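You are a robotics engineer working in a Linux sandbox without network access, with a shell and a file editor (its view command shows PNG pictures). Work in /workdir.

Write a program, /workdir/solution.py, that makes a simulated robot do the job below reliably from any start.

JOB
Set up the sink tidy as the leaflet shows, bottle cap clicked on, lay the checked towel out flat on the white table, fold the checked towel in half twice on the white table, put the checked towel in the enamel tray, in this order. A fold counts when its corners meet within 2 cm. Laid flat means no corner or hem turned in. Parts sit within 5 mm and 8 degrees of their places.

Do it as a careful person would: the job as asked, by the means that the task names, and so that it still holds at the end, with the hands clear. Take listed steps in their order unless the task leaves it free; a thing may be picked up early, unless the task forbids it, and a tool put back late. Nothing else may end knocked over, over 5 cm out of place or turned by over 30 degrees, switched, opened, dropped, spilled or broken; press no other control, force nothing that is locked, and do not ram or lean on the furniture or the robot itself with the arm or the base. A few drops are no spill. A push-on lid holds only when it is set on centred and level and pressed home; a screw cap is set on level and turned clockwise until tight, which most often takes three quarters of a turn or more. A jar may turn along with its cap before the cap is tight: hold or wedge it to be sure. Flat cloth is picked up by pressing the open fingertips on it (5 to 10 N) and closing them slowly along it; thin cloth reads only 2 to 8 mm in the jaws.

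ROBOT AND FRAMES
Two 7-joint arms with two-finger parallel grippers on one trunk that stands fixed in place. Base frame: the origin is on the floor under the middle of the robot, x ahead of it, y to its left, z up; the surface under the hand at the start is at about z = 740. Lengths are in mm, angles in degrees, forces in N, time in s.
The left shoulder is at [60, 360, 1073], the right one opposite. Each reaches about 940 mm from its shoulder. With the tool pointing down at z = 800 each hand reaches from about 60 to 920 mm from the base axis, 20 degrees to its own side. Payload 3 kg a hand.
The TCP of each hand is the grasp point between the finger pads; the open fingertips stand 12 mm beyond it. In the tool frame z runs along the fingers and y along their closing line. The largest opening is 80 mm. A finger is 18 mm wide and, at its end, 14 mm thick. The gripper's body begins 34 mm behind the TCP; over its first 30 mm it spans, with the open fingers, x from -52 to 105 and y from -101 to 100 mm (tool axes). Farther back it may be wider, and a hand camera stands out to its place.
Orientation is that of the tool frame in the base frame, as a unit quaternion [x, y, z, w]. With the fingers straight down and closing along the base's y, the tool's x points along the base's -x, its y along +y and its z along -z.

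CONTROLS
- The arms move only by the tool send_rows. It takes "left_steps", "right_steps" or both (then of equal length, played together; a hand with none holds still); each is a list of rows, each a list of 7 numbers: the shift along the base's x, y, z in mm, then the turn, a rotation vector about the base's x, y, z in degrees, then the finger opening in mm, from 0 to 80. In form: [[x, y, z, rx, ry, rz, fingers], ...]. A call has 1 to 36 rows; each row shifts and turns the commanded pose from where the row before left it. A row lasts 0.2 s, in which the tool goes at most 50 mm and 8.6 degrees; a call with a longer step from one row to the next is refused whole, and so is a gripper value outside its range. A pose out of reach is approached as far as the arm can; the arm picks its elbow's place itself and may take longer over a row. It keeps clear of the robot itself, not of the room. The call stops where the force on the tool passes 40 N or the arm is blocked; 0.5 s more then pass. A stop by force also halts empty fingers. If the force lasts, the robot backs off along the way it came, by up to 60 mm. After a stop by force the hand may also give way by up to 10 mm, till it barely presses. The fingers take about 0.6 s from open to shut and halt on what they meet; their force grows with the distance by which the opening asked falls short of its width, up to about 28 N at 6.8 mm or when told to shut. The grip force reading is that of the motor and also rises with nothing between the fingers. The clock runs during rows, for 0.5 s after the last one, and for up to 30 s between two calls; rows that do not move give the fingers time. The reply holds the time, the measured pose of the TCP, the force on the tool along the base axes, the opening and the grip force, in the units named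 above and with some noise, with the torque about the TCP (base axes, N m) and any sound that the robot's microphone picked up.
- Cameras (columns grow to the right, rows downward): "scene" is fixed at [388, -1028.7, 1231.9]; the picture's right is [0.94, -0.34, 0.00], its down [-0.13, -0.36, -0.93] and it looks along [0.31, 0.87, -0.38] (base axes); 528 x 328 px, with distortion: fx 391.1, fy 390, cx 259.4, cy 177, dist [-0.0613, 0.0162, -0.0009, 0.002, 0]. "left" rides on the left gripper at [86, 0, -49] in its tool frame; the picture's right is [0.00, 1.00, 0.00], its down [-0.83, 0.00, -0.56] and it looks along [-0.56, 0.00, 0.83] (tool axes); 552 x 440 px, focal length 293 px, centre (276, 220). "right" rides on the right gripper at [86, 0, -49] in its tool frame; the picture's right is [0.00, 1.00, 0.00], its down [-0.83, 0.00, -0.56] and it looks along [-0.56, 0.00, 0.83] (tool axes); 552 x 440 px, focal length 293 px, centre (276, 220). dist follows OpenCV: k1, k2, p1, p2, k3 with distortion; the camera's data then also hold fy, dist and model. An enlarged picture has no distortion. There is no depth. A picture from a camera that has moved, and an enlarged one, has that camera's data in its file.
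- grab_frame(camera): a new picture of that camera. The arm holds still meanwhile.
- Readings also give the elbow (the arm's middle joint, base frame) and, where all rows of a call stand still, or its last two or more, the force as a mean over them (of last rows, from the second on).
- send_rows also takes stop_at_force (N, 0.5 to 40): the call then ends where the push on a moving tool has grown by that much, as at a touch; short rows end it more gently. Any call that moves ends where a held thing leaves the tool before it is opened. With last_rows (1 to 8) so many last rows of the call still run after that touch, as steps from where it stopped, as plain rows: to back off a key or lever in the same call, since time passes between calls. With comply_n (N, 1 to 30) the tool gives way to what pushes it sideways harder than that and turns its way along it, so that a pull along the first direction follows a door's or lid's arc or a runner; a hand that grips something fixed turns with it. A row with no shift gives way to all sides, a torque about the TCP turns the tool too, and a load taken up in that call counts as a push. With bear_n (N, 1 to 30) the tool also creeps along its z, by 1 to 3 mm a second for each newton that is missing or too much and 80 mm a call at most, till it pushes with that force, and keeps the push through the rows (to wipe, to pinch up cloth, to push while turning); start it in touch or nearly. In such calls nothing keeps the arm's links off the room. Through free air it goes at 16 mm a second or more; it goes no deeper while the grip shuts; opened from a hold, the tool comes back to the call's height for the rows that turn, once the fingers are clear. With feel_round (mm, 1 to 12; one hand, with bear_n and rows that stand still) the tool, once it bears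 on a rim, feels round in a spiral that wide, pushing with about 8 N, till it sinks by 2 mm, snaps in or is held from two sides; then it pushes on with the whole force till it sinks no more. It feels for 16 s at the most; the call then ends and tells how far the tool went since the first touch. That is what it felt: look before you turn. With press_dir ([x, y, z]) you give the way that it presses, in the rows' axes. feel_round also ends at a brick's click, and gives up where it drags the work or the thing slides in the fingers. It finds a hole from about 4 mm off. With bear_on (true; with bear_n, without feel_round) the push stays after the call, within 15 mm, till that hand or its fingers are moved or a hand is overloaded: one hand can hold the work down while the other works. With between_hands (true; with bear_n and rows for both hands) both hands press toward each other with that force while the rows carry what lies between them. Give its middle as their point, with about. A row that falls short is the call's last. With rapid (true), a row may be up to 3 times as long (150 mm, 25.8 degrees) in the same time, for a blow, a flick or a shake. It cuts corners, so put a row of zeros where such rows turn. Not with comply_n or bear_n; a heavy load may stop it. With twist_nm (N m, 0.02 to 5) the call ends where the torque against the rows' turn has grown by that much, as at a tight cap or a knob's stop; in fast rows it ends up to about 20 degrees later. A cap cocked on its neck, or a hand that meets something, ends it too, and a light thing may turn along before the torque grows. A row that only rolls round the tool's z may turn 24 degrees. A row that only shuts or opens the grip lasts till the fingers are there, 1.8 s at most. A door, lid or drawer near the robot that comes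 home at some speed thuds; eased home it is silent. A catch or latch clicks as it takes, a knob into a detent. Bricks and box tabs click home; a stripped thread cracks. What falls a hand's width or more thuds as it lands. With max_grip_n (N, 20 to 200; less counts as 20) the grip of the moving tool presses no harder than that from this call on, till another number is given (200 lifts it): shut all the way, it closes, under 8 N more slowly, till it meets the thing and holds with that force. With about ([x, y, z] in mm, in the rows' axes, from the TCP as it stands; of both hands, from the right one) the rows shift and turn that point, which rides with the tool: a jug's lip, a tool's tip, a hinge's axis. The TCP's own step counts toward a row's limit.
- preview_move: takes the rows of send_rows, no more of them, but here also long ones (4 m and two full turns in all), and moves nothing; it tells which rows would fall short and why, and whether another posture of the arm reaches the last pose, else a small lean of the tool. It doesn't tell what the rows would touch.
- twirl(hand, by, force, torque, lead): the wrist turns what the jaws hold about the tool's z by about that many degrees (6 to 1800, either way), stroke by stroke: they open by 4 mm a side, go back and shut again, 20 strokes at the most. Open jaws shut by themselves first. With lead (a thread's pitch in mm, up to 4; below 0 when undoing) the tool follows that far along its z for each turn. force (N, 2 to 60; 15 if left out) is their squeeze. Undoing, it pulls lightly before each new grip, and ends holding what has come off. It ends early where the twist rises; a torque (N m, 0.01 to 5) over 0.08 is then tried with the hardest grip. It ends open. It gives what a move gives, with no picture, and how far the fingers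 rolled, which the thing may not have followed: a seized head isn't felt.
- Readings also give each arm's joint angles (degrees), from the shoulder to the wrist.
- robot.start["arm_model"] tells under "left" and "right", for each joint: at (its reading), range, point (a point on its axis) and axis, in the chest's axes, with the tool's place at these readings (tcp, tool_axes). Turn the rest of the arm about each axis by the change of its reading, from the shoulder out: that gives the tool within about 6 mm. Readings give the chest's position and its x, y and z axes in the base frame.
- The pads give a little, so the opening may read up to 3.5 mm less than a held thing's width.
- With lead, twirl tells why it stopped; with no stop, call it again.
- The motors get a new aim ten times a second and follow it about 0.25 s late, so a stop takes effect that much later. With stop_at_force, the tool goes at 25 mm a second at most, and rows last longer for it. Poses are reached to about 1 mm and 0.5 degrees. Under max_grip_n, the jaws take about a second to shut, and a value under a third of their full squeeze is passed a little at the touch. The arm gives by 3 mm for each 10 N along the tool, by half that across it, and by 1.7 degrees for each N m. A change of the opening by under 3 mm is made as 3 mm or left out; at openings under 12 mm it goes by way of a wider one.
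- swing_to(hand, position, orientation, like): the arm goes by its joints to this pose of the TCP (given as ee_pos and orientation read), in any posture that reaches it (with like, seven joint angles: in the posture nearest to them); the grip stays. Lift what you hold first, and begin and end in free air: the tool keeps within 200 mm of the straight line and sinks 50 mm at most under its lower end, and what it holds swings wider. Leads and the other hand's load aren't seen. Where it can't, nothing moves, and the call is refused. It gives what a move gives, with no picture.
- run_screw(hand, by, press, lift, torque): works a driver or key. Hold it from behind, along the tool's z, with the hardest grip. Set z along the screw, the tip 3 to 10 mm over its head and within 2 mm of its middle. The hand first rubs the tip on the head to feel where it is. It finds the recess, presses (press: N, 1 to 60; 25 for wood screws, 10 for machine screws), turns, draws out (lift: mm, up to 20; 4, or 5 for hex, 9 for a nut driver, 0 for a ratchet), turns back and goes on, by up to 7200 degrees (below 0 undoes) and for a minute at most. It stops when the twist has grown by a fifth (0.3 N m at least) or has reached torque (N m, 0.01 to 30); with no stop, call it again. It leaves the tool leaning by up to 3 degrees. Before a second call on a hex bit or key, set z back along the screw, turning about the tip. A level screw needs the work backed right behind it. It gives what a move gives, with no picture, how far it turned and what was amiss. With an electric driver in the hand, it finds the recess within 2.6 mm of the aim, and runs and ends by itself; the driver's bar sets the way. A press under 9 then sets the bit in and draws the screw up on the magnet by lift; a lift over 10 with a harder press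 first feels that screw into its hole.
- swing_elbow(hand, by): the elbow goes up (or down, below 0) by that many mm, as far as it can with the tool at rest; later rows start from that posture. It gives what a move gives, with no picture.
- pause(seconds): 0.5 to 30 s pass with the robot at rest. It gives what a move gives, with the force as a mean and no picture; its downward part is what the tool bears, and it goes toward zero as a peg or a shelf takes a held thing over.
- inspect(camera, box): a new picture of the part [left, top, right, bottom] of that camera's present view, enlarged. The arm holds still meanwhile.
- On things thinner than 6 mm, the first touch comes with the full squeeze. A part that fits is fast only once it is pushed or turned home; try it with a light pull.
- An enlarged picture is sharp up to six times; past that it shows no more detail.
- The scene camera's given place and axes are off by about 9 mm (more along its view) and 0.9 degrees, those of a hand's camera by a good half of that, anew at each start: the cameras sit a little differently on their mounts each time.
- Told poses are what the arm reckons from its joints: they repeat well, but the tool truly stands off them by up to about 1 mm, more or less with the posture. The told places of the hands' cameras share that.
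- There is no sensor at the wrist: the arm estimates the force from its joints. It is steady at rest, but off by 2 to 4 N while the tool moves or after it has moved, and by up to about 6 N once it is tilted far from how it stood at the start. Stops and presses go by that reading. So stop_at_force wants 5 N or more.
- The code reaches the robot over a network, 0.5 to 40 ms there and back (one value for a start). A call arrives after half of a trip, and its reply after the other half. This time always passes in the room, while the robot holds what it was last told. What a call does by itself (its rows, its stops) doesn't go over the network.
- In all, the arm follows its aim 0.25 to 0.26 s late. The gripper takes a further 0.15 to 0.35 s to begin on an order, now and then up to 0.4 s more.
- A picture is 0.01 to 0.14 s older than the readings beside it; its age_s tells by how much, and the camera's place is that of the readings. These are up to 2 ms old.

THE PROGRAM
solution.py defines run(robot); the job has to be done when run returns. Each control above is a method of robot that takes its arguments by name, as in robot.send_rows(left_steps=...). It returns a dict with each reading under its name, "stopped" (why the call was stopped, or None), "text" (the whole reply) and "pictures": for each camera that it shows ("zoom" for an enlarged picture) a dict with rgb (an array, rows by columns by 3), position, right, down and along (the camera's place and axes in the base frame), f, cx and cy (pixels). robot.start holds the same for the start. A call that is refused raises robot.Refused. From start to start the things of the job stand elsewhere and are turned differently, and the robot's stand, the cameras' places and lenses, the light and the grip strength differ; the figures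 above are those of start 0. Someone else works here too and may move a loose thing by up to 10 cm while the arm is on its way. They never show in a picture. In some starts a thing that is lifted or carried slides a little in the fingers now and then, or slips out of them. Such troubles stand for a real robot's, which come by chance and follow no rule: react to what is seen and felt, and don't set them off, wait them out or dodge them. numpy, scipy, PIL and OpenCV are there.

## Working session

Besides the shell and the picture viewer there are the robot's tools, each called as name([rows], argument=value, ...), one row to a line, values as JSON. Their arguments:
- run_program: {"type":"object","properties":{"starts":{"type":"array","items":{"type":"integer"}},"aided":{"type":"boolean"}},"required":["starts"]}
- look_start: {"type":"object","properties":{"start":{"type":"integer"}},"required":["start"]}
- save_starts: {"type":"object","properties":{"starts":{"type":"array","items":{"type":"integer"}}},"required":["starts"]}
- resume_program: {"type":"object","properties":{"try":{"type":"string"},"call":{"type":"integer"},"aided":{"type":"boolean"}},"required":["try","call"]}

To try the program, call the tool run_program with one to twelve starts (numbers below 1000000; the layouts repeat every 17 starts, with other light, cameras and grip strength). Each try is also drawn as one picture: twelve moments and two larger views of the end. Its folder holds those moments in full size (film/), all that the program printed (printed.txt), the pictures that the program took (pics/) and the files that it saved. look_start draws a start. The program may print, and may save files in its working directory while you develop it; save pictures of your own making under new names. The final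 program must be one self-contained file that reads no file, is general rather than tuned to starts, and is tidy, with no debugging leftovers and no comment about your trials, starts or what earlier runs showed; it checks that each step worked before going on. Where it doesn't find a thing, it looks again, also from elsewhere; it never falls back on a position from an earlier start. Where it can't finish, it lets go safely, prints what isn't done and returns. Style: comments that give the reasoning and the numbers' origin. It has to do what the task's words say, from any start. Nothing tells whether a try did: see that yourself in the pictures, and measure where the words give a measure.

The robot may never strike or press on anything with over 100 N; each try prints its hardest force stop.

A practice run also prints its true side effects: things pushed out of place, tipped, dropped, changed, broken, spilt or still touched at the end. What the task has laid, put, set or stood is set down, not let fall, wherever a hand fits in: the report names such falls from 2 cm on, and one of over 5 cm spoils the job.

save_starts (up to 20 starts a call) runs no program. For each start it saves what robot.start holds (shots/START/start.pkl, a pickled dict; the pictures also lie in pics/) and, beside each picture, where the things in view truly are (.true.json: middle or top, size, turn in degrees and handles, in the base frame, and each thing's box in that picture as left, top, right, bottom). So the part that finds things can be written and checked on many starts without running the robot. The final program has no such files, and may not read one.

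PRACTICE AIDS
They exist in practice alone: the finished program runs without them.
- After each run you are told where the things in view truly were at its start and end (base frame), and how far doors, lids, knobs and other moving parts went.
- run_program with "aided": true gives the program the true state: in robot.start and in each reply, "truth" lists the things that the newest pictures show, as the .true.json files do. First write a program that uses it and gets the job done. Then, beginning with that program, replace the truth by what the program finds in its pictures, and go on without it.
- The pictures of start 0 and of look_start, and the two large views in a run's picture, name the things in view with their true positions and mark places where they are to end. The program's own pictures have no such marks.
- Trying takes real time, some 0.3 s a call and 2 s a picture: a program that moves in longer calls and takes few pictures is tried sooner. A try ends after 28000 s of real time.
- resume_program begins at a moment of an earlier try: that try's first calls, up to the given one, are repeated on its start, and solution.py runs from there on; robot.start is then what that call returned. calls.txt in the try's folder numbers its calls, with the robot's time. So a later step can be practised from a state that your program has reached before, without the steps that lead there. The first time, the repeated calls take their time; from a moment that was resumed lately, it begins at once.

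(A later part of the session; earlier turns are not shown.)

```bash
cd /workdir; cat src/c4_cloth.py dev/h0.py dev/m0.py dev/n1.py dev/n2.py
```

```text
class Cloth:
    """The towel's outline on the table, as a map with one cell for each mm."""
    ORIGIN, SHAPE = np.array([150, -450]), (900, 1250)

    def __init__(self, view, height=2):
        cells = np.dstack([*(np.indices(self.SHAPE) + self.ORIGIN[:, None, None]), np.full(self.SHAPE, TABLE + height)])
        pixels = view.project(cells)
        self.seen = sample(view.free, pixels) > 0.99
        red = ((sample(view.colour('red'), pixels) > 0.5) & self.seen).astype(np.uint8)
        red = cv2.morphologyEx(red, cv2.MORPH_OPEN, np.ones((3, 3), np.uint8))
        # The pale stripes between the red checks are 12 mm wide.
        whole = cv2.morphologyEx(red, cv2.MORPH_CLOSE, cv2.getStructuringElement(cv2.MORPH_ELLIPSE, (31, 31)))
        outlines = cv2.findContours(whole, cv2.RETR_EXTERNAL, cv2.CHAIN_APPROX_NONE)[0]
        self.mask = np.zeros(self.SHAPE, np.uint8)
        self.area = 0
        if outlines:
            outline = max(outlines, key=cv2.contourArea)
            cv2.fillPoly(self.mask, [outline], 1)
            self.area = int(self.mask.sum())
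            self.outline = (outline[:, 0, ::-1] + self.ORIGIN).astype(float)
            self.middle = np.array(ndimage.center_of_mass(self.mask)) + self.ORIGIN
            count, _, stats, centres = cv2.connectedComponentsWithStats(red & self.mask)
            self.checks = count - 1
            self.squares = centres[(stats[:, 4] > 640) & (stats[:, 4] < 1050), ::-1] + self.ORIGIN
            self.whole = self.seen[cv2.dilate(self.mask, np.ones((7, 7), np.uint8)) > 0].all()
            self.turn = wrap(-cv2.minAreaRect(outline)[2], 0, 90)
            self.ahead, self.left = heading(self.turn), heading(self.turn + 90)
            self.size = np.ptp(self.outline @ np.c_[self.ahead, self.left], axis=0)

    def corner(self, ahead, left):
        """The corner on the far (1) or near (-1), and the left (1) or right (-1) side."""
        return self.outline[np.argmax(self.outline @ (ahead * self.ahead + left * self.left))]

    def covers(self, points):
        cells = np.clip(np.round(points - self.ORIGIN).astype(int), 0, np.subtract(self.SHAPE, 1))
        return self.mask[cells[..., 0], cells[..., 1]] > 0

    def edge(self, near, outward):
        """How far the cloth reaches beyond a point near its edge (below 0: it ends before the point)."""
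        steps = np.arange(-70, 70)
        on = self.covers(near + np.outer(steps, outward))
        return steps[on][-1] if on.any() else steps[0]

    def spot_along(self, near, outward, opening, inset=10):
        """Where fingers that close along the edge stand with both tips on the cloth."""
        along = np.array([-outward[1], outward[0]])
        reach = min(self.edge(near + side * (opening / 2 + 2) * along, outward) for side in (-1, 0, 1))
        return near + (reach - inset) * outward


PITCH = 40.0


def weave(cloth, seed):
    """Numbers the whole checks by (row, column), going from neighbour to neighbour from the one nearest to seed."""
    squares = cloth.squares
    found = {(0, 0): np.linalg.norm(squares - seed, axis=1).argmin()}
    queue = [(0, 0)]
    for row, column in queue:
        for step in ((1, 0), (-1, 0), (0, 1), (0, -1)):
            guess = squares[found[row, column]] + PITCH * (step[0] * cloth.ahead + step[1] * cloth.left)
            miss = np.linalg.norm(squares - guess, axis=1)
            cell = row + step[0], column + step[1]
            if miss.min() < 11 and cell not in found and miss.argmin() not in found.values():
                found[cell] = miss.argmin()
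                queue.append(cell)
    cells = np.array(list(found)) - np.min(list(found), axis=0)
    net = np.full((*cells.max(axis=0) + 1, 2), np.nan)
    net[cells[:, 0], cells[:, 1]] = squares[list(found.values())]
    return net
NAMES = {'tidy': 'sink tidy', 'sponge': 'dish sponge', 'cup': 'brush cup', 'brush': 'pot brush', 'bottle': 'soap bottle', 'cap': 'bottle cap', 'tray': 'enamel tray', 'leaflet': 'sink tidy leaflet'}
W = {}
def see(rig, hand, tag):
    view = View(snap(rig, hand, tag), rig.width(hand), MOUNT[hand])
    for k, n in NAMES.items():
        for t in rig.state['truth']:
            if t['name'] != n: continue
            p = np.array([*t['centre'][:2], t['foot_top_z'][0], t['yaw'], 0, 0], float)
            if k == 'leaflet': p[:2] -= 96 * heading(p[3] + 90)
            if k in W and np.linalg.norm(p[:2] - W[k][:2]) > 6 and not tag.startswith(k): log('   MOVED', k, W[k], p, tag)
            if t['tilt'] > 2: log('   TILT', k, t['tilt'], tag)
            W[k] = p
    truth(rig)
    return view
MOUNT = {h: np.zeros(6) for h in HANDS}
SEAT = {'sponge': (0, 36, 6), 'cup': (-39, -16, 6), 'brush': (-39, -16, 10), 'bottle': (39, -16, 6), 'cap': (39, -16, 106)}
GRIP = {'sponge': (54, 45, 36), 'cup': (62, 76, 64), 'brush': (90, 56, 44), 'bottle': (112, 48, 40), 'cap': (16, 54, 44)}
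ENTRY = {'sponge': 32, 'cup': 32, 'brush': 72, 'bottle': 32, 'cap': 120}
def seat(name):
    t = W['tidy']; x, y, z = SEAT[name]
    return np.r_[t[:2] + x * heading(t[3]) + y * heading(t[3] + 90), TABLE + z, t[3], 0, 0]
def others(*names): return {k: v for k, v in W.items() if k not in names}
def plan(name):
    h = 'right'; src, dst = W[name], seat(name); height, wide, narrow = GRIP[name]
    flat = name == 'sponge'
    def best(place, opening, yaws, rolls, pitch, along):
        xy = place[:2] + along * heading(place[3]); mid = middle_yaw(h, xy)
        P = np.array([pose(xy, place[2] + height, wrap(place[3] + y, mid), pitch, r) for y in yaws for r in rolls])
        c = np.minimum(clearance(P, hand_points(opening), others(name)), 16)
        ok = np.array([in_reach(h, p) and in_reach(h, p + [0, 0, 130, 0, 0, 0]) for p in P])
        off = np.abs(P[:, 3] - mid)
        s = np.where(ok, c, -999) - np.abs(P[:, 3] - mid + 30) / 60 - np.maximum(off - 145, 0) / 3 - np.abs(P[:, 5]) / 4
        if flat: s -= np.abs(wrap(P[:, 3] - place[3], 0, 180)) / 5
        return s.max(), P[s.argmax()], c[s.argmax()]
    plans = []
    around = np.arange(0, 360, 10)
    for pitch in (0, 12, -12, 22, 32):
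        for along in (0, -22, 22) if flat else (0,):
            for yaw in (0, 180) if flat else around if name == 'bottle' else (None,):
                if yaw is None: a, b = best(src, wide, around, [0], pitch, 0), best(dst, narrow, around, [0], pitch, 0)
                else:
                    a = best(src, wide, yaw + np.array([0, -10, 10, -20, 20] if flat else [0]), (0, -9, 9, -18, 18) if flat else [0], pitch, along)
                    b = best(dst, narrow, [yaw], [0], pitch, along)
                plans.append((min(a[0], b[0]) + 0.2 * max(a[0], b[0]) - abs(pitch) * 0.2 - abs(along) / 8, a[1], b[1], a[2], b[2], along))
    best = max(plans, key=lambda p: p[0])
    log('  plan', name, np.round(best[1]), np.round(best[2]), np.round(best[3:], 1))
    return best[1:3]
def travel(rig, hand, goal, load=None, skip=(), step=45):
    start = rig.aim[hand]; pts = hand_points(max(rig.grip[hand], 40))
    if load is not None: pts = np.vstack([pts, load])
    for z in np.arange(max(start[2], goal[2]), 1200, 15):
        a, b = start.copy(), goal.copy(); a[2] = b[2] = z
        way = np.linspace(a, b, 14)
        if clearance(way[1:-1], pts, others(*skip)).min() > (6 if load is not None else 20): break
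    return rig.move({hand: a, 'step': step}, {hand: b, 'step': step}, {hand: goal, 'step': step})
def orbit(rig, hand, target, distance, count, tag, pitches=(0, 15, -12, 30, 42), spread=135):
    c = [viewpoint(hand, target, distance, y, pitches, W) for y in middle_yaw(hand, target) + np.arange(-spread, spread + 1, 15)]
    c = [p for p in c if p is not None]
    idx = np.unique(np.linspace(0, len(c) - 1, count).round().astype(int))
    if abs(c[-1][3] - rig.aim[hand][3]) < abs(c[0][3] - rig.aim[hand][3]): idx = idx[::-1]
    rig.grip[hand] = 80; views = []
    for i in idx: travel(rig, hand, c[i]); rig.unwind(hand); views.append(see(rig, hand, tag))
    return views
def assemble(rig):
    h = 'right'
    V = orbit(rig, h, W['tidy'][:3] + [0, 0, 32], 240, 4, 'tidy_orbit'); fit('tidy', W['tidy'], V, others('tidy'), (0, 1, 3), (16, 9, 4, 2.5, 2, 2), MOUNT[h])
    for name in SEAT:
        orbit(rig, h, W[name][:3] + [0, 0, 40], 230, 3, name + '_orbit', (-12, 0, 15, 30, 42) if name == 'bottle' else (0, 15, -12, 30, 42), 120)
        A, B = plan(name); height, wide, narrow = GRIP[name]
        rig.grip[h] = wide
        travel(rig, h, A + [0, 0, 70, 0, 0, 0]); see(rig, h, name + '_hover')
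        if np.linalg.norm(W[name][:2] - A[:2]) > 2:
            A, B = plan(name); travel(rig, h, A + [0, 0, 70, 0, 0, 0])
        rig.move({h: A + [0, 0, 20, 0, 0, 0], 'step': 25}, {h: A, 'step': 10}); see(rig, h, name + '_open')
        rig.jaws([h], [19 if name == 'sponge' else 0]); say(rig, name + ' gripped', [h]); see(rig, h, name + '_shut')
        r = PROFILES[name][0][0] if name in PROFILES else 0
        foot = np.array([[*(r * heading(a)), 0] for a in range(0, 360, 30)]) if r else grid([-42, 0, 42], [-12, 12], [0]) @ Rotation.from_euler('z', W['tidy'][3], degrees=True).as_matrix().T
        load = attitude(B).inv().apply(foot + np.r_[seat(name)[:2] - B[:2], -height])
        if A[5]: rig.go(h, A + [0, 0, 25, 0, 0, 0], 15)
        over = B.copy(); over[2] = TABLE + ENTRY[name] + 9 + height
        travel(rig, h, over, load, (name,), 30); see(rig, h, name + '_over'); say(rig, 'over', [h])
        err = seat(name) - W[name]; log('   error', err[:2].round(1), round(wrap(err[3])), 'z', W[name][2] - rig.aim[h][2] + height)
        if np.abs(err[:2]).max() > 1.2: B[:2] += err[:2]; over[:2] += err[:2]; rig.go(h, over)
        if name == 'cap':
            rig.go(h, B - [0, 0, 12, 0, 0, 0], 2, stop_at_force=8); say(rig, 'touch', [h])
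            st = rig.shift([h], (0, 0, -14), 1.5, stop_at_force=28); say(rig, 'pressed', [h]); log(rig.state['text'][-300:])
        else:
            rig.go(h, B - [0, 0, 3, 0, 0, 0], 4, stop_at_force=8); say(rig, f'in (want {B[2]})', [h])
        see(rig, h, name + '_in')
        rig.jaws([h], [narrow]); rig.go(h, np.r_[rig.aim[h][:2], 945, rig.aim[h][3:]]); see(rig, h, name + '_done')
        err = seat(name) - W[name]; log('   SEATED', name, err[:3].round(1).tolist(), round(wrap(err[3])))
        if np.abs(err[:3]).max() > 3: print('BAD', name, err[:3].round())

SIDES = (('left', 1), ('right', -1))
def at_height(at, z): return np.r_[at[:2], z, at[3:]]
def bear(rig, spots, force, layers=1):
    hands = list(spots); at = lambda z: {h: at_height(spots[h], z) for h in hands}
    rig.move(at(815), {**at(790), 'step': 13})
    zero = {h: rig.force(h)[2] for h in hands}
    rig.move({**at(753 + 1.5 * layers), 'step': 12})
    done = set(); hist = []
    for k in range(10):
        lack = {h: force - (rig.force(h)[2] - zero[h]) for h in hands}; hist.append([round(float(force - v), 1) for h, v in lack.items()])
        done |= {h for h in hands if lack[h] < 0.2 * force}
        if len(done) == len(hands): break
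        rig.move({h: rig.aim[h] - np.r_[0, 0, np.clip(lack[h] / 3.8, 0.7, 2.5), 0, 0, 0] for h in hands if h not in done})
    log('   bear', len(hist), hist[-2:], [round(float(rig.aim[h][2]), 1) for h in hands])
    return {h: rig.aim[h][2] for h in hands}
PARK = {'left': pose((440, 620), 1020, -45), 'right': pose((480, -380), 1060, 45)}
def approach(rig, spots, opening, z=930):
    rig.grip.update({h: opening for h in spots})
    goals = {h: leaned(h, at_height(spots[h], z)) if h in spots else PARK[h] for h in HANDS}
    up = {h: at_height(rig.aim[h], max(rig.aim[h][2], z)) for h in HANDS}
    if rig.aim['right'][2] > 1070 and 'right' in spots: rig.move({'right': (goals['right'] + rig.aim['right']) / 2}, goals)
    else: rig.move(up, goals)
    for h in spots: rig.unwind(h)
def take(rig, spots, opening, force, tag, layers=1, inward=None):
    approach(rig, spots, opening); hands = list(spots)
    for k in range(3):
        z = bear(rig, spots, force, layers)
        rig.jaws(hands, [0], max_grip_n=20)
        rig.move({**{h: rig.aim[h] + [0, 0, 20, 0, 0, 0] for h in hands}, 'step': 10}, max_grip_n=200)
        log('   held', tag, [rig.width(h) for h in hands])
        miss = [h for h in hands if rig.width(h) <= 0.9]
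        if not miss: return z
        print('miss', tag, end='; ')
        rig.shift(hands, (0, 0, -16), 9); rig.jaws(hands, [opening])
        for h in miss: spots[h][:2] += 7 * unit(inward - spots[h][:2])
        rig.shift(hands, (0, 0, 60))
    raise GiveUp('miss ' + tag)
def moved(rig, hands, by, step=45): return {**{h: rig.aim[h] + np.r_[by, 0, 0, 0] for h in hands}, 'step': step}
def up(rig, hands, first=(0, 0, 0)): rig.move(*[moved(rig, hands, first, 8)] * any(first), moved(rig, hands, np.add(first, (0, 0, 30)), 15), moved(rig, hands, np.add(first, (0, 0, 170))))
def overview(rig, xy, name, height=2, distance=470):
    rig.grip.update(left=80, right=80); xy = np.array([max(xy[0], 490), xy[1]])
    goal = viewpoint('right', np.r_[xy, TABLE], distance, 180, (22, 14, 30, 6, -4), {})
    rig.move({'left': (PARK['left'] + rig.aim['left']) / 2, 'right': (goal + 3 * rig.aim['right']) / 4}, {'left': PARK['left'], 'right': goal})
    if np.abs(rig.aim['right'] - goal).max() > 5:
        try: rig.call('swing_to', hand='right', position=goal[:3].tolist(), orientation=attitude(goal).as_quat().tolist(), like=upright_joints('right', goal).tolist()); rig.aim['right'] = goal
        except rig.robot.Refused: log('   overview refused')
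    for h in HANDS: rig.unwind(h)
    c = Cloth(see(rig, 'right', name), height); t = tw(rig, name)
    log('   cloth', c.area, c.checks, c.whole, c.size.round(), round(c.turn), [c.corner(*s).tolist() for s in ((-1, -1), (1, -1), (1, 1), (-1, 1))])
    return c, t
def state(c=None): t = TRUTH['checked towel']; return f"{t['lies_open']} z{t['top_z']:.0f}" + (f" a{c.area // 1000}" if c else '')
def spread4(t): return round(max(np.linalg.norm(a - b) for a in t for b in t))
def slide(rig, to):
    t = W['tray']; h = 'left'; rig.grip[h] = 24; grip = lambda t, z: pose(t[:2] + 116 * heading(t[3]), z, t[3] + 90)
    approach(rig, {h: grip(t, 900)}, 24, 900)
    rig.move({h: grip(t, 800)}, {h: grip(t, 766), 'step': 17})
    rig.jaws([h], [0]); rig.go(h, grip(to, 766), 22)
    rig.jaws([h], [24]); rig.shift([h], (0, 0, 160)); see(rig, h, ''); log('   tray', W['tray'], to)
def pair(xy, z, half, turn, step, roll=0, pitch=0):
    d = half * heading(turn)
    return {'left': leaned('left', pose(xy + d, z, turn - 180, pitch, -roll)), 'right': leaned('right', pose(xy - d, z, turn, pitch, roll)), 'step': step}
def rel(t, b): return ((t - t.mean(0))[:, :2] @ np.c_[heading(b), heading(b + 90)]).round().astype(int).tolist()
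def sides(t): return [round(np.linalg.norm(t[i] - t[i - 1])) for i in range(4)]
def flat(t): T = TRUTH['checked towel']; return np.abs(np.array(sides(t)) - [511, 353, 513, 352]).max() < 8 and T['top_z'] < 752
def corners(rig, tag, hand='right'): snap(rig, hand, tag); snap(rig, 'scene'); truth(rig); return tw(rig, tag)
TIDYX = [501, 646, 609, 547, 568, 578, 513, 502, 617, 607, 581, 556, 569, 422, 651, 461, 671]
def begin(robot):
    rig = Rig(robot); truth(rig)
    rig.move({'left': pose((560, 360), 1120, 0, 20), 'right': pose((520, -340), 1120, 0, 20)})
    see(rig, 'right', ''); see(rig, 'left', '')
    rig.move({'left': pose((660, 260), 1100, 0, 12), 'right': pose((680, -340), 1100, 0, 12)})
    see(rig, 'right', ''); see(rig, 'left', '')
    return rig, TIDYX.index(int(W['tidy'][0]))
def corner_spots(c, inward=0):
    if inward: return {h: pose(p + (c.edge(p, c.ahead) - 26) * c.ahead, 750, c.turn - side * 90) for h, side in SIDES for p in [c.corner(1, side) - inward * side * c.left]}
    return {h: pose(c.spot_along(c.corner(1, side) - 26 * c.ahead, side * c.left, 40), 750, c.turn - side * 90) for h, side in SIDES}
def corner_goals(c, left):
    l, r = c.corner(1, 1), c.corner(1, -1); y = max(r[1], left + 135); x = (l[0] + r[0]) / 2
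    return {'left': np.array([x, max(l[1] + 70, y + 310)]), 'right': np.array([x, y])}
def draw_near(rig, c, left):
    G = corner_goals(c, left)
    need = next(d for d in range(0, 300, 5) if all(in_reach(h, pose(G[h] - [d + 14, 0], 750, -side * 90)) for h, side in SIDES))
    if need <= 12: return False
    p = (c.corner(-1, 1) + c.corner(-1, -1)) / 2 + 60 * c.ahead; h = 'right'
    approach(rig, {h: pose(p, 760, c.turn)}, 70)
    rig.move({h: pose(p, 810, c.turn)}, {h: pose(p, 760, c.turn), 'step': 15}); rig.jaws([h], [0], max_grip_n=20)
    rig.move({h: pose(p - [need + 5, 0], 766, c.turn), 'step': 15}); print('near', need, end=' '); rig.jaws([h], [60], max_grip_n=200); up(rig, [h])
    return True
def press_pose(h, xy, yaw):
    P = [leaned(h, pose(xy, 752, yaw + d)) for d in range(-180, 181, 15)]; P = np.array([p for p in P if in_reach(h, p)])
    return P[np.argmax(np.minimum(clearance(P, hand_points(0), others()), 15) - np.abs(P[:, 3] - yaw) / 40 - np.abs(P[:, 4:]).sum(1) / 5)]
def draw_out(rig, c, left):
    goals = corner_goals(c, left)
    G = {h: press_pose(h, c.corner(1, side) - 12 * c.ahead - (6 if side > 0 else 14) * side * c.left, c.turn - side * 90) for h, side in SIDES}
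    approach(rig, G, 0); bear(rig, G, 5)
    rig.move({**{h: rig.aim[h] + np.r_[goals[h] - c.corner(1, side), 0, 0, 0, 0] for h, side in SIDES}, 'step': 14}); up(rig, HANDS)
def spread(rig, c, near, yc, front, inward=0):
    G = corner_spots(c, inward)
    z = take(rig, G, 40, 7, 'corner', 1, c.middle)
    half = max(170, np.linalg.norm(G['left'][:2] - G['right'][:2]) / 2 - 10)
    two = lambda x, z, step: pair(np.array([x, yc]), z, half, 90, step)
    first, stop = front - 15, near + 328
    if rig.move(moved(rig, HANDS, (-20, 0, 50), 20), two(560, 1120, 30)): raise GiveUp('lift')
    half = max(215 - inward, half - 10)
    if rig.move(two(560, 1120, 12), stop_at_force=10): raise GiveUp('stretch')
    pull = lambda: (rig.force('right')[1] - rig.force('left')[1]) / 2
    hist = [round(float(pull()), 1)]
    for half in range(int(half) + 6, 256, 6):
        if rig.move(two(560, 1120, 6)): raise GiveUp('stretch2')
        hist.append(round(float(pull()), 1))
        if hist[-1] - min(hist) > 3: break
    log('   stretch', half, hist); half -= 5
    if min(rig.width(h) for h in HANDS) < 0.9: raise GiveUp('lost')
    rig.move(two(first, 1110, 28), two(first, 1030, 20), two(stop - 100, 825, 22), two(stop - 30, 785, 14), two(stop, 769, 10))
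    rig.jaws(HANDS, [70], max_grip_n=20); up(rig, HANDS)
def drag(rig, x, yc, way, half=190):
    G = {h: pose((x, yc + side * half), 750, -side * 90) for h, side in SIDES}
    approach(rig, G, 0, 860); bear(rig, G, 4.5)
    rig.move({**{h: rig.aim[h] + np.r_[way, side * 5, 0, 0, 0, 0] for h, side in SIDES}, 'step': 14}); up(rig, HANDS)
def lay_flat(rig, front, left, yc):
    c, t = overview(rig, np.array(TRUTH['checked towel']['corners']).mean(0)[:2] + [30, 0], 'pleated')
    if draw_near(rig, c, left): c, t = overview(rig, c.middle - [30, 0], 'pleated')
    draw_out(rig, c, left); c, t = overview(rig, c.middle + [30, 60], 'drawn')
    laid, near = max(front + 45, 440), max(front + 25, 380)
    for k in range(2):
        spread(rig, c, laid, yc, front, 70 * k)
        drag(rig, laid + 90, yc, -112); back = near - laid + 112
        x = next(x for x in range(int(near + 314), 0, -5) if all(in_reach(h, pose((x + 8, yc + side * 175), 750, -side * 90)) for h, side in SIDES))
        drag(rig, x - back, yc, back, 170)
        c, t = overview(rig, (near + 177, yc), 'flat'); print('flat', state(c), sides(t), (t.mean(0)[:2] - (near + 177, yc)).round(), end='; ')
        if flat(t): return c, t
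    raise GiveUp('not flat')
def shut(rig, hands, wide, way, step=6, lead=1):
    n = int(np.ceil(wide / step))
    steps = [[*map(float, wide / 2 / n * way * (k <= n)), 0, 0, 0, 0, float(np.clip(wide * (1 - (k - lead) / n), 0, wide))] for k in range(1, n + lead + 4)]
    rig.call('send_rows', **{h + '_steps': steps for h in hands}, max_grip_n=200)
    for h in hands: rig.aim[h][:2] += wide / 2 * way; rig.grip[h] = 0
def T(rig): truth(rig); return tw(rig).astype(int).tolist()
def carry(rig, t, V):
    t = t[:, :2].astype(float); d = V['d']; wide = V['wide']
    r, l = (t[3], t[1]) if V['end'] < 0 else (t[2], t[0]); v = unit(l - r); u = np.array([v[1], -v[0]]) * -V['end']
    if V['end'] > 0: v = unit(t[0] - t[1]); u = np.array([-v[1], v[0]]); l = t[3]
    span = 222; half = span / 2; a = bearing(u); L = (l - r) @ v
    m = r + (10 + half) * u
    duo = lambda s, z, step, roll=0: pair(m + s * v, z, half, a, step, roll * -V['end'])
    G = duo(d - wide / 2, 752, 0, V['roll']); del G['step']
    approach(rig, G, wide, 880); bear(rig, G, V['force'], 2); snap(rig, 'right', 'open')
    shut(rig, HANDS, wide, v); snap(rig, 'right', 'shut'); snap(rig, 'left', 'shutfar'); print('w', rig.width('left'), rig.width('right'), T(rig))
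    e = L - d + V['more']
    R = (e - d) / 2; low = 5 + V['gap']
    rig.move(*[duo(d + R - R * np.cos(k), 752 + low * k / np.pi + V['arc'] * R * np.sin(k), 20, V['lean'] * k / np.pi) for k in np.linspace(0, np.pi, 25)[1:]])
    snap(rig, 'right', 'placed'); print('w', rig.width('left'), rig.width('right'), T(rig))
    rig.jaws(HANDS, [V['open']] * 3); snap(rig, 'right', 'opened'); print(T(rig))
    rig.shift(HANDS, (*(V['sweep'] * v), 3), 10); snap(rig, 'right', 'swept')
    rig.shift(HANDS, (0, 0, 150)); snap(rig, 'right', 'done'); t = np.array(T(rig)); print('FOLD2', spread4(t), t.tolist(), state())
V = dict(end=-1, d=61, wide=46, roll=0, force=12, more=5, lean=0, gap=6, open=60, sweep=125, arc=0.92)
def run(robot):
    rig = Rig(robot); truth(rig); t = tw(rig)
    carry(rig, t, V)
def shut(rig, hands, wide, way, step=6, lead=1):
    n = int(np.ceil(wide / step))
    steps = [[*map(float, wide / 2 / n * way * (k <= n)), 0, 0, 0, 0, float(np.clip(wide * (1 - (k - lead) / n), 0, wide))] for k in range(1, n + lead + 4)]
    rig.call('send_rows', **{h + '_steps': steps for h in hands}, max_grip_n=200)
    for h in hands: rig.aim[h][:2] += wide / 2 * way; rig.grip[h] = 0
def T(rig): truth(rig); return tw(rig).astype(int)
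def run(robot):
    rig = Rig(robot); t = T(rig); h = 'right'
    for k, (end, d, out, roll, force) in enumerate([(-1, 40, -6, 3, 15), (-1, 40, -6, 5, 10), (-1, 45, 15, 0, 10), (-1, 55, 15, 0, 10), (1, 25, -2, 1.5, 10)]):
        top, low = (3, 0) if end < 0 else (2, 1); v = np.array([0., -end]); wide = d - out
        p = np.array([max(t[top, 0], t[low, 0]) + 10., t[top, 1]]) + (d + out) / 2 * v
        G = {h: pose(p, 752, 0, 0, -end * roll)}
        if k == 0: approach(rig, G, wide, 880)
        rig.grip[h] = wide; bear(rig, G, force, 2); snap(rig, h, f'{k}open')
        shut(rig, [h], wide, v); snap(rig, h, f'{k}shut'); a = T(rig); w = rig.width(h)
        rig.shift([h], (0, 12 * -end, 40), 12); snap(rig, h, f'{k}up'); b = T(rig)
        print(k, 'before', t[[top, low]].tolist(), 'shut', w, a[[top, low]].tolist(), 'up', rig.width(h), b[[top, low]].tolist(), 'other', (a - t)[[5 - top, 1 - low], 1])
        rig.shift([h], (0, 12 * end, -30), 12); rig.jaws([h], [70] * 3); rig.shift([h], (0, 0, 50)); snap(rig, h, f'{k}free'); t = T(rig)
```

```bash
cd /workdir; cat dev/k0.py dev/k4.py; cat dev/m1.py; ls runs | tail -50; cat dev/res.sh
```

```text
def bear(rig, spots, force, layers=1):
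    """spots: hand -> pose; goes down and presses"""
    hands = list(spots)
    at = lambda z: {h: np.r_[spots[h][:2], z, spots[h][3:]] for h in hands}
    rig.move(at(820), {**at(795), 'step': 13})
    zero = {h: rig.force(h)[2] for h in hands}
    rig.move({**at(754 + 2 * layers), 'step': 11})
    done = set(); hist = []
    for k in range(14):
        lack = {h: force - (rig.force(h)[2] - zero[h]) for h in hands}; hist.append([round(float(force - v), 1) for h, v in lack.items()])
        done |= {h for h in hands if lack[h] < 0.5}
        if len(done) == len(hands): break
        rig.move({h: rig.aim[h] - np.r_[0, 0, np.clip((lack[h] + 0.5) / 3.8, 0.6, 2.5), 0, 0, 0] for h in hands if h not in done})
    log('   bear', hist[-2:], [round(rig.aim[h][2], 1) for h in hands], [rig.state[h + '_torque'] for h in hands])
    return {h: rig.aim[h][2] for h in hands}
def approach(rig, spots, opening):
    rig.grip.update({h: opening for h in spots})
    if 'right' in spots: rig.go('right', leaned('right', np.r_[spots['right'][:2], 980, spots['right'][3:]])); rig.unwind('right')
    else: rig.go('right', pose((480, -380), 1060, 45))
    rig.move({h: np.r_[rig.aim[h][:2], max(rig.aim[h][2], 940), rig.aim[h][3:]] for h in spots}, {h: leaned(h, np.r_[g[:2], 940, g[3:]]) for h, g in spots.items()})
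    for h in spots: rig.unwind(h)
def take(rig, spots, opening, force, tag, layers=1, inward=None):
    approach(rig, spots, opening); hands = list(spots)
    for k in range(3):
        z = bear(rig, spots, force, layers)
        rig.jaws(hands, [0], max_grip_n=20)
        rig.move({**{h: rig.aim[h] + [0, 0, 20, 0, 0, 0] for h in hands}, 'step': 10}, max_grip_n=200)
        log('   held', tag, [rig.width(h) for h in hands])
        miss = [h for h in hands if rig.width(h) <= 0.9]
        if not miss: return z
        print('miss', tag, end='; ')
        rig.shift(hands, (0, 0, -16), 9); rig.jaws(hands, [opening])
        for h in miss: spots[h][:2] += 7 * unit(inward - spots[h][:2])
        rig.shift(hands, (0, 0, 60))
    raise GiveUp('miss ' + tag)
def up(rig, hands): rig.shift(hands, (0, 0, 30), 15); rig.shift(hands, (0, 0, 150))
def to_z(rig, z, gap, step=4): rig.move({**{h: np.r_[rig.aim[h][:2], z[h] + gap, rig.aim[h][3:]] for h in z}, 'step': step})
def overview(rig, xy, name, height=2, distance=470):
    rig.grip.update(left=80, right=80)
    rig.go('left', pose((440, 620), 1020, -45))
    rig.unwind('right'); goal = viewpoint('right', np.r_[xy, TABLE], distance, 180, (22, 14, 30, 6), {}); rig.go('right', goal)
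    if np.abs(rig.aim['right'] - goal).max() > 5:
        rig.call('swing_to', hand='right', position=goal[:3].tolist(), orientation=attitude(goal).as_quat().tolist(), like=upright_joints('right', goal).tolist()); rig.aim['right'] = goal
    for h in HANDS: rig.unwind(h)
    c = Cloth(see(rig, 'right', name), height); t = tw(rig, name)
    log('   cloth', c.area, c.checks, c.whole, c.size.round(), round(c.turn), [c.corner(*s).tolist() for s in ((-1, -1), (1, -1), (1, 1), (-1, 1))])
    return c, t
def state(c): t = TRUTH['checked towel']; return f"{t['lies_open']} z{t['top_z']:.0f} a{c.area // 1000} n{c.checks}"
def spread4(t): return round(max(np.linalg.norm(a - b) for a in t for b in t))
def slide(rig, to):
    t = W['tray']; p = t[:2] + 116 * heading(t[3]); h = 'left'; rig.grip[h] = 24
    travel(rig, h, pose(p, 900, t[3] + 90)); rig.unwind(h)
    rig.move({h: pose(p, 800, t[3] + 90)}, {h: pose(p, 766, t[3] + 90), 'step': 17})
    rig.jaws([h], [0]); rig.shift([h], (*(to - t[:2]), 0), 22)
    rig.jaws([h], [24]); rig.shift([h], (0, 0, 200)); see(rig, h, ''); log('   tray', W['tray'], to, t[3])
def pair(xy, z, half, turn, step, roll=0, pitch=0):
    d = half * heading(turn)
    return {'left': leaned('left', pose(xy + d, z, turn - 180, pitch, -roll)), 'right': leaned('right', pose(xy - d, z, turn, pitch, roll)), 'step': step}
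SIDES = (('left', 1), ('right', -1))
def rel(t, b): return ((t - t.mean(0))[:, :2] @ np.c_[heading(b), heading(b + 90)]).round().astype(int).tolist()
def smooth(rig, c, end, way, wide=5, inset=13):
    G = {h: leaned(h, pose(c.corner(end, side) - inset * end * c.ahead - 14 * side * c.left, 750, 0 if end > 0 else -side * 90)) for h, side in SIDES}
    approach(rig, G, 0); bear(rig, G, 4)
    rig.move({**{h: rig.aim[h] + np.r_[way * end * c.ahead + side * wide * c.left, 0, 0, 0, 0] for h, side in SIDES}, 'step': 8})
    up(rig, HANDS)
def sides(t): return [round(np.linalg.norm(t[i] - t[i - 1])) for i in range(4)]
TIDYX = [501, 646, 609, 547, 568, 578, 513, 502, 617, 607, 581, 556, 569, 422, 651, 461, 671]
def begin(robot):
    rig = Rig(robot); truth(rig)
    rig.move({'left': pose((540, 380), 1120, 0, 20), 'right': pose((520, -340), 1120, 0, 20)})
    see(rig, 'right', ''); see(rig, 'left', '')
    rig.move({'left': pose((660, 260), 1100, 0, 12), 'right': pose((680, -340), 1100, 0, 12)})
    see(rig, 'right', ''); see(rig, 'left', '')
    return rig, TIDYX.index(int(W['tidy'][0]))
def end_spots(c, end, flap): return {h: pose(c.spot_along(c.corner(end, side) - end * flap * c.ahead, side * c.left, 40), 750, c.turn - side * 90) for h, side in SIDES}
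def draw_near(rig, c):
    G = end_spots(c, 1, 26)
    need = next(d for d in range(0, 300, 5) if all(in_reach(h, G[h] - [d - 12, 0, 0, 0, 0, 0]) for h in G))
    if need <= 12: return False
    p = (c.corner(-1, 1) + c.corner(-1, -1)) / 2 + 60 * c.ahead; h = 'right'
    approach(rig, {h: pose(p, 760, c.turn)}, 70)
    rig.move({h: pose(p, 810, c.turn)}, {h: pose(p, 760, c.turn), 'step': 15}); rig.jaws([h], [0], max_grip_n=20)
    rig.move({h: pose(p - [need + 5, 0], 766, c.turn), 'step': 15}); print('near', need, rig.width(h), end=' '); rig.jaws([h], [60], max_grip_n=200); up(rig, [h])
    return True
def spread(rig, c, end, hem, yc, V, front):
    G = end_spots(c, end, V['flap'])
    z = take(rig, G, 40, 7, 'corner', 1, c.middle)
    half = max(170, np.linalg.norm(G['left'][:2] - G['right'][:2]) / 2 - 10)
    two = lambda x, z, step: pair(np.array([x, yc]), z, half, 90, step)
    rig.shift(HANDS, (-20 * end, 0, 50), 20)
    first, stop = front - 15, hem - 46
    if rig.move(two(560, 1120, 30)): raise GiveUp('lift')
    half = max(205, half - 10)
    if rig.move(two(560, 1120, 12), stop_at_force=10): raise GiveUp('stretch')
    pull = lambda: (rig.force('right')[1] - rig.force('left')[1]) / 2
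    hist = []
    for half in range(max(220, int(half)), 256, 5):
        if rig.move(two(560, 1120, 5)): raise GiveUp('stretch2')
        hist.append(round(float(pull()), 1))
        if hist[-1] - min(hist) > 3: break
    log('   stretch', half, hist); half -= 4
    if min(rig.width(h) for h in HANDS) < 0.9: raise GiveUp('lost')
    rev = V['rev']; stop = hem - 46 + rev
    rig.move(two(first, 1110, 25), two(first, 1030, 20), two(stop - 100, 825, 22), two(stop - 30, 785 + rev / 2, 12), two(stop, 760 + V['gap'] + rev, 8), two(stop - rev, 757 + V['gap'], 6))
    if V['gap'] < 8: to_z(rig, z, V['gap'] + 2)
    snap(rig, 'left', 'held')
    if V['roll']:
        R = V['roll']; G = {h: rig.aim[h] + [0, 0, 2, 0, 0, -side * R] for h, side in SIDES}
        rig.move(G); zero = {h: rig.force(h)[2] for h in HANDS}
        rig.jaws(HANDS, [12], max_grip_n=20)
        for k in range(8):
            todo = [h for h in HANDS if rig.force(h)[2] - zero[h] < 3]
            if not todo: break
            rig.shift(todo, (0, 0, -1))
        snap(rig, 'left', 'opened'); n = 8; slope = np.sin(np.radians(R)) / 2
        steps = [[4.0, 0, float(slope * 8 * (k > 1)), 0, 0, 0, 12.0 + 8 * k] for k in range(1, n + 1)] + [[6.0, 0, 0, 0, 0, 0, 76.0]] * 4 + [[0.0] * 6 + [76.0]]
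        rig.call('send_rows', left_steps=steps, right_steps=steps)
        for h in HANDS: rig.aim[h] = rig.measured(h); rig.grip[h] = 76
    else: rig.jaws(HANDS, [V['open']], max_grip_n=20)
    snap(rig, 'left', 'opened'); up(rig, HANDS)
def peek(rig, tag, b):
    snap(rig, 'scene', tag); t = tw(rig, tag); print(tag, rel(t, b), end=' '); return t
def fold1(rig, c, front, near, yc, V):
    l, r = (c.corner(1, 1) + c.corner(-1, 1)) / 2, (c.corner(1, -1) + c.corner(-1, -1)) / 2
    v = unit(l - r); a = bearing(v); l, r = c.spot_along(l, v, 50), c.spot_along(r, -v, 50)
    half = np.linalg.norm(l - r) / 2; m = (l + r) / 2
    z = take(rig, {'left': pose(l, 870, a - 180), 'right': pose(r, 870, a)}, 50, 9, 'middle1', 1, m)
    row = lambda x, z, step: pair(np.array([x, yc]), z, half, 90, step)
    rig.move(pair(m, 830, half, a, 15), pair(m, 950, half, a, 20), row(front - 25, 950, 20))
    rig.move(row(front - 25, 880, 15), row(front + 80, 850, 15), row(near + 125, 790, 15), row(near + 165, 768, 8))
    to_z(rig, z, 12); rig.jaws(HANDS, [24]); rig.shift(HANDS, (18, 0, 4), 8); up(rig, HANDS)
def lay(rig, edge, hem, way, floor, top, tag):
    """wipes the hanging towel over an edge (a point, at height top) and lays it along way, the hems ending hem mm beyond the edge"""
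    h = 'left'; b = bearing(way) - 90
    at = lambda s, z, step: {h: leaned(h, pose(edge + s * way, z, b)), 'step': step}
    rig.move(at(-30, top + 280, 20)); rig.unwind(h); peek(rig, 'hang' + tag, b)
    rig.move(at(-30, top + 205, 15), at(90, top + 160, 15), at(hem + 190, floor + 55, 15), at(hem + 230, floor + 32, 8))
    rig.jaws([h], [30]); rig.shift([h], (*(V['push'] * way), 4), 8); up(rig, [h])
def fold2(rig, c, t, front, y, V):
    t = t[:, :2]; o = np.argsort(t[:, 1]); src, dst = t[o[:2]].mean(0), t[o[2:]].mean(0)
    v = unit(dst - src); u = np.array([v[1], -v[0]]); p = (src + dst) / 2 + 86 * u
    e = c.edge(p - 80 * u, -u), c.edge(p + 80 * u, u); log('   edges', e)
    n = p - (80 + e[0] - V['inset']) * u + V['off'][0] * v; f = n + 136 * unit(p + 68 * u + V['off'][1] * v - n)
    m, a, half = (n + f) / 2, bearing(f - n), 68
    duo = lambda xy, z, turn, step: pair(xy, z, half, turn, step, 0, -15)
    G = duo(m, 870, a, 0); del G['step']
    z = take(rig, G, V['wide'], V['f2'], 'middle2', 2, m); snap(rig, 'right', 'pinch2')
    top = np.array([front - 30, y])
    rig.move(duo(m, 830, a, 15), duo(m, 1020, a, 20)); rig.move(*[duo(m + s * (top - m), 1020, a + s * (90 - a), 20) for s in np.linspace(0, 1, 13)[1:]])
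    peek(rig, 'hang2', -90)
    at = lambda s, z, step: duo(np.array([front + s, y]), z, 90, step)
    rig.move(at(-30, 945, 15), at(90, 900, 15), at(45 + 190, 795, 15), at(45 + 230, 772, 8))
    rig.jaws(HANDS, [30]); rig.shift(HANDS, (40, 0, 4), 8); up(rig, HANDS)
def drag(rig, c, end, way, inset, wide=5):
    G = {h: leaned(h, pose(c.spot_along(c.corner(end, side) - inset * end * c.ahead, side * c.left, 20, 16), 750, 0 if end > 0 else -side * 90)) for h, side in SIDES}
    approach(rig, G, 0); bear(rig, G, 4)
    rig.move({**{h: rig.aim[h] + np.r_[way * end * c.ahead + side * wide * c.left, 0, 0, 0, 0] for h, side in SIDES}, 'step': 10})
    up(rig, HANDS)
def flat(t): T = TRUTH['checked towel']; return np.abs(np.array(sides(t)) - [511, 353, 511, 351]).max() < 7 and T['top_z'] < 751
def regrip(rig, c, kind):
    h = 'left'; u = c.ahead; p = c.middle + 125 * u; p = p + c.edge(p, u) * u
    def close(wide, drift):
        n = int(wide // 5); steps = [[*(drift * wide / 2 / n * u), 0, 0, 0, 0, wide * (1 - k / n)] for k in range(1, n + 1)]
        half = n * 2 // 3
        rig.call('send_rows', left_steps=[[float(x) for x in r] for r in steps[:half]]); snap(rig, h, 'closing')
        rig.call('send_rows', left_steps=[[float(x) for x in r] for r in steps[half:]] + [[0.0] * 7] * 3); rig.aim[h][:2] += drift * wide / 2 * u; rig.grip[h] = 0
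    if kind == 'A':
        G = {h: pose(p - 14 * u, 870, c.turn - 180)}; take(rig, G, 80, 24, 'tube', 4, c.middle); rig.aim[h][3] = c.turn - 180; return 90
    inner, wide, drift, force = kind
    G = {h: pose(p - (inner - wide / 2) * u, 870, c.turn - 90, 0, -2.5)}
    approach(rig, G, wide); bear(rig, G, force, 4); snap(rig, h, 'pinned'); close(wide, drift); snap(rig, h, 'shut')
    rig.shift([h], (0, 0, 30), 10); snap(rig, h, 'regrip'); return 0
def towel(rig):
    front = TRUTH['white table']['top'][0] - 365; near = np.clip(380, front + 35, front + 60)
    left = max([rect(W['tidy'], (156, 110), W['tidy'][3])[:, 1].max()] + [W[k][1] + 30 for k in SEAT])
    yc = max(left + 345, 100)
    home = W['tray'].copy()
    rig.go('left', pose((480, 420), 1080, 0))
    views = orbit(rig, 'right', W['tidy'][:3] + [0, 0, 32], 240, 4, ''); fit('tidy', W['tidy'], views, others('tidy'), (0, 1, 3), (16, 9, 4, 2.5, 2, 2), MOUNT['right'])
    rig.go('right', pose((480, -380), 1060, 45))
    right = rect(home, (235, 320), home[3])[:, 1].min(); need = yc + 290 - right
    if need > 0: slide(rig, home[:2] + [0, need])
    c, t = overview(rig, np.array(TRUTH['checked towel']['corners']).mean(0)[:2], 'pleated')
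    mid = np.array([near + 177, yc])
    if draw_near(rig, c): c, t = overview(rig, c.middle - [60, 0], 'pleated')
    for k in range(2):
        spread(rig, c, 1, near + 354 + (0 if V['roll'] else 25), yc, V, front)
        c, t = overview(rig, mid, 'pass'); print('pass', state(c), sides(t), end='; ')
        for j in range(2):
            if flat(t): break
            hem = min(c.corner(-1, 1)[0], c.corner(-1, -1)[0]); way = hem - front + 60
            drag(rig, c, -1, way, 85); c, t = overview(rig, c.middle - [way, 0], 'near'); print('near', int(way), state(c), sides(t), end='; ')
            smooth(rig, c, 1, near + 354 - (c.corner(1, 1) + c.corner(1, -1))[0] / 2, 8); c, t = overview(rig, mid, 'far'); print('far', state(c), sides(t), end='; ')
        if flat(t): break
    if c.area < 170000: return
    fold1(rig, c, front, near + 15, yc, V)
    c, t = overview(rig, np.array([near + 100, yc]), 'fold1', 3); print('\nFOLD1', (t[1] - t[0])[:2].astype(int), (t[2] - t[3])[:2].astype(int), state(c))
    if c.area < 70000 or c.size[1] < 480: return
    y = max(min(right - 150, 200), left + 150)
    fold2(rig, c, t, front, y, V)
    c, t = overview(rig, np.array([front + 175, y]), 'fold2', 6, 360); print('FOLD2', V['wide'], V['off'], spread4(t), rel(t, -90), state(c))
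    if spread4(t) > 70: return
    rig.go('right', pose((480, -380), 1060, 45))
    if need > 0: slide(rig, home[:2])
    turned = regrip(rig, c, V['regrip']); print('regrip', V['regrip'], rig.width('left'), end=' ')
    h = 'left'; rig.move({h: np.r_[rig.aim[h][:2] - 110 * c.ahead, 960, rig.aim[h][3], 0, 0], 'step': 18}, {h: np.r_[rig.aim[h][:2] - 150 * c.ahead, 1046, rig.aim[h][3], 0, 0], 'step': 18})
    t = W['tray']; way = heading(t[3] + 90)
    lay(rig, t[:2] - 158 * way, 25, way, TABLE + 4, TABLE + 26, '3')
    rig.go(h, viewpoint(h, t[:3], 340, 0, (20, 12, 4), {})); c = Cloth(see(rig, h, 'loaded'), 8); b = t[3]; t = tw(rig, 'loaded'); print('LOADED', spread4(t), rel(t, b), state(c))
ORDER = [1, 4, 7, 12, 13, 15, 0, 9, 6]
V = dict(inset=18, off=(0, 0), f2=14, regrip=(60, 76, 0, 10), push=40)
def run(robot):
    try:
        rig, s = begin(robot); k = ORDER.index(s)
        V.update([dict(flap=26, rev=0, gap=12, open=70, roll=0), dict(flap=26, rev=15, gap=2, open=44, roll=0), dict(flap=36, rev=18, gap=2, roll=12)][k % 3]); print('ABC'[k % 3], end=' ')
        V['wide'] = (80, 60)[k % 2]
        towel(rig)
    except GiveUp as e: print('GAVE UP', e)
def fold1(rig, c, t, front, hem, y, V):
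    t = t[:, :2]; f, n = (t[1] + t[2]) / 2, (t[0] + t[3]) / 2; u = unit(f - n); w = np.array([-u[1], u[0]])
    f, n = f + V['f1'][0] * w - 8 * u, n + V['f1'][1] * w + 13 * u
    a, half, m = bearing(f - n), np.linalg.norm(f - n) / 2, (f + n) / 2
    G = pair(m, 752, half, a, 0); del G['step']
    z = take(rig, G, V['w1'], 9, 'middle1', 1, m); top = np.array([front - 30, y])
    rig.move(pair(m, 830, half, a, 18), pair(m, 1020, half, a, 24), *[pair(m + s * s * (top - m), 1020, half, a + s * (90 - a), 30) for s in np.linspace(0, 1, 13)[1:]])
    for h in HANDS: rig.unwind(h)
    t = corners(rig, 'hang1'); print('hang1', t[:, 2] - t[:, 2].min(), end=' ')
    at = lambda x, z, step: pair(np.array([x, y]), z, half, 90, step)
    rig.move(at(front - 30, 945, 16), at(front + 90, 900, 16), at(hem + 200, 790, 16), at(hem + 243, 764, 9))
    rig.jaws(HANDS, [24]); up(rig, HANDS, (18, 0, 4))
def fold2(rig, t, y, V):
    t = t[:, :2]; r, l = (t[0] + t[3]) / 2, (t[1] + t[2]) / 2; v = unit(l - r); u = np.array([v[1], -v[0]]); p = (l + r) / 2
    n, f = p + V['inset'] * u + V['f2'][1] * v, p + 240 * u + V['f2'][0] * v
    a, half, m = bearing(f - n), np.linalg.norm(f - n) / 2, (f + n) / 2
    duo = lambda xy, z, turn, step, pitch=0: pair(xy, z, half, turn, step, 0, pitch)
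    G = duo(m, 752, a, 0, V['pitch']); del G['step']
    z = take(rig, G, V['w2'], 15, 'middle2', 2, m); snap(rig, 'right', 'pinch2'); print('w', rig.width('left'), rig.width('right'), end=' ')
    at = lambda s, z, step: duo(np.array([m[0], y + s]), z, 0, step, V['pitch'])
    rig.move(duo(m, 830, a, 15, V['pitch']), duo(m, 950, a, 20, V['pitch']), at(-280, 950, 22))
    t = corners(rig, 'hang2'); print('hang2', np.array(rel(t, 0))[:, 0], t[:, 2] - t[:, 2].min(), end=' ')
    rig.move(at(-130, 800, 14), at(-30, 770, 12))
    rig.jaws(HANDS, [28]); up(rig, HANDS, (0, 32, 4))
def load(rig, c, t, V):
    u, w = c.ahead, c.left; p = c.middle + 88 * w; tray = W['tray']; inner, wide, drift, force = V['regrip']
    offs = {'left': 0} if V['hands'] == 1 else {'left': 108, 'right': -108}; hands = list(offs)
    G = {h: pose(q + (c.edge(q, w) - inner + wide / 2) * w, 752, c.turn - 180 * (o > 0), 0, 2.5 if o > 0 else -2.5) for h, o in offs.items() for q in [p + o * u]}
    edge = np.mean([c.edge(p + o * u, w) for o in offs.values()]); length = edge + c.edge(c.middle - 88 * w, -w) + 176
    approach(rig, G, wide); bear(rig, G, force, 4)
    n = int(wide // 6); steps = [[*map(float, drift * wide / 2 / n * w), 0, 0, 0, 0, wide * (1 - k / n)] for k in range(1, n + 1)] + [[0.0] * 7] * 3
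    rig.call('send_rows', **{h + '_steps': steps for h in hands}, max_grip_n=200)
    for h in hands: rig.aim[h][:2] += drift * wide / 2 * w; rig.grip[h] = 0
    t = corners(rig, 'regrip', hands[-1]); print('regrip', V['hands'], V['regrip'], [rig.width(h) for h in hands], spread4(t), end=' ')
    way = heading(tray[3] + 180); start = np.mean([rig.aim[h][:2] for h in hands], 0); end = tray[:2] + (88 - inner) * way; b = tray[3] + 90
    at = lambda xy, z, step: {**{h: leaned(h, pose(xy + o * heading(b), z, b - 180 * (o > 0))) for h, o in offs.items()}, 'step': step}
    rig.move(at(start + 15 * way, V['high'], 12), at(end - 40 * way, V['high'], 14), at(end + 6 * way, 785, 9))
    t = corners(rig, 'carried', hands[-1]); print('carried', spread4(t), end=' ')
    rig.jaws(hands, [30]); up(rig, hands, (*(30 * way), 4))
def towel(rig):
    front = TRUTH['white table']['top'][0] - 365
    left = max([rect(W['tidy'], (156, 110), W['tidy'][3])[:, 1].max()] + [W[k][1] + 30 for k in SEAT])
    yc = max(left + 365, 100); home = W['tray'].copy()
    rig.go('left', pose((480, 420), 1080, 0))
    views = orbit(rig, 'right', W['tidy'][:3] + [0, 0, 32], 240, 3, '', spread=110); fit('tidy', W['tidy'], views, others('tidy'), (0, 1, 3), (16, 9, 4, 2.5, 2, 2), MOUNT['right'])
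    right = rect(home, (235, 320), home[3])[:, 1].min(); need = yc + 290 - right
    if need > 0: slide(rig, home + [0, need, 0, 0, 0, 0])
    c, t = lay_flat(rig, front, left, yc)
    hem = max(front + 45, 400); y1 = max(left + 230, 90)
    fold1(rig, c, t, front, hem, y1, V); rig.shift(HANDS, (-100, 0, 100))
    t = corners(rig, 'fold1'); print('\nFOLD1', V['f1'], V['w1'], (t[3] - t[0])[:2].astype(int), (t[2] - t[1])[:2].astype(int), state())
    y = max(left + 310, 80)
    fold2(rig, t, y, V)
    c, t = overview(rig, np.array([hem + 128, y - 88]), 'fold2', 6, 380); print('FOLD2', V['inset'], V['w2'], V['pitch'], spread4(t), rel(t, 0), state(c))
    if spread4(t) > 70: return
    slide(rig, np.r_[c.middle + (c.edge(c.middle + 88 * c.left, c.left) + 88 + 45 + 116) * c.left, TABLE, c.turn - 90, 0, 0])
    load(rig, c, t, V); h = 'left'; t = W['tray']
    rig.move({'right': PARK['right'], h: viewpoint(h, t[:3], 340, 0, (20, 12, 4), {})}); c = Cloth(see(rig, h, 'loaded'), 8); b = t[3] + 90; t = tw(rig, 'loaded'); print('LOADED', spread4(t), rel(t, b), state(c))
ORDER = [1, 4, 7, 12, 13, 15, 0, 9, 6, 3, 10, 8]
V = dict(f2=(0, 0), w1=50)
def run(robot):
    try:
        rig, s = begin(robot); k = ORDER.index(s)
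        V['f1'] = ((-3.3, 3.3), (-5.5, 5.5))[k % 2]; V['w2'] = (60, 80)[k // 2 % 2]; V['inset'], V['pitch'] = ((20, 0), (20, -6), (45, -8))[k // 4]
        V['hands'] = (1, 2)[k % 3 == 0]; V['regrip'] = ((55, 76, -1, 9), (55, 76, 0, 10))[(k + k // 2) % 2]; V['high'] = 815 if V['hands'] == 2 else 835
        towel(rig)
    except GiveUp as e: print('GAVE UP', e)
025_start4
025_start7
025_start9
026_start0
026_start1
026_start12
026_start13
026_start15
026_start4
026_start7
026_start9
027_start13
028_start13
029_start13
030_start0
030_start1
030_start12
030_start13
030_start15
030_start4
030_start7
030_start9
031_start3
032_start0
032_start1
032_start12
032_start13
032_start15
032_start4
032_start6
032_start7
032_start9
033_start12
034_start0
034_start1
034_start10
034_start12
034_start13
034_start15
034_start3
034_start4
034_start6
034_start7
034_start8
034_start9
035_start12
036_start12
037_start12
038_start12
039_start12
#!/bin/sh
grep -E "STOP|SHORT|refused" runs/$1_start*/log.txt | sed 's/runs.\(...\)_start//; s/.log.txt//' | cut -c1-${2:-170}
```

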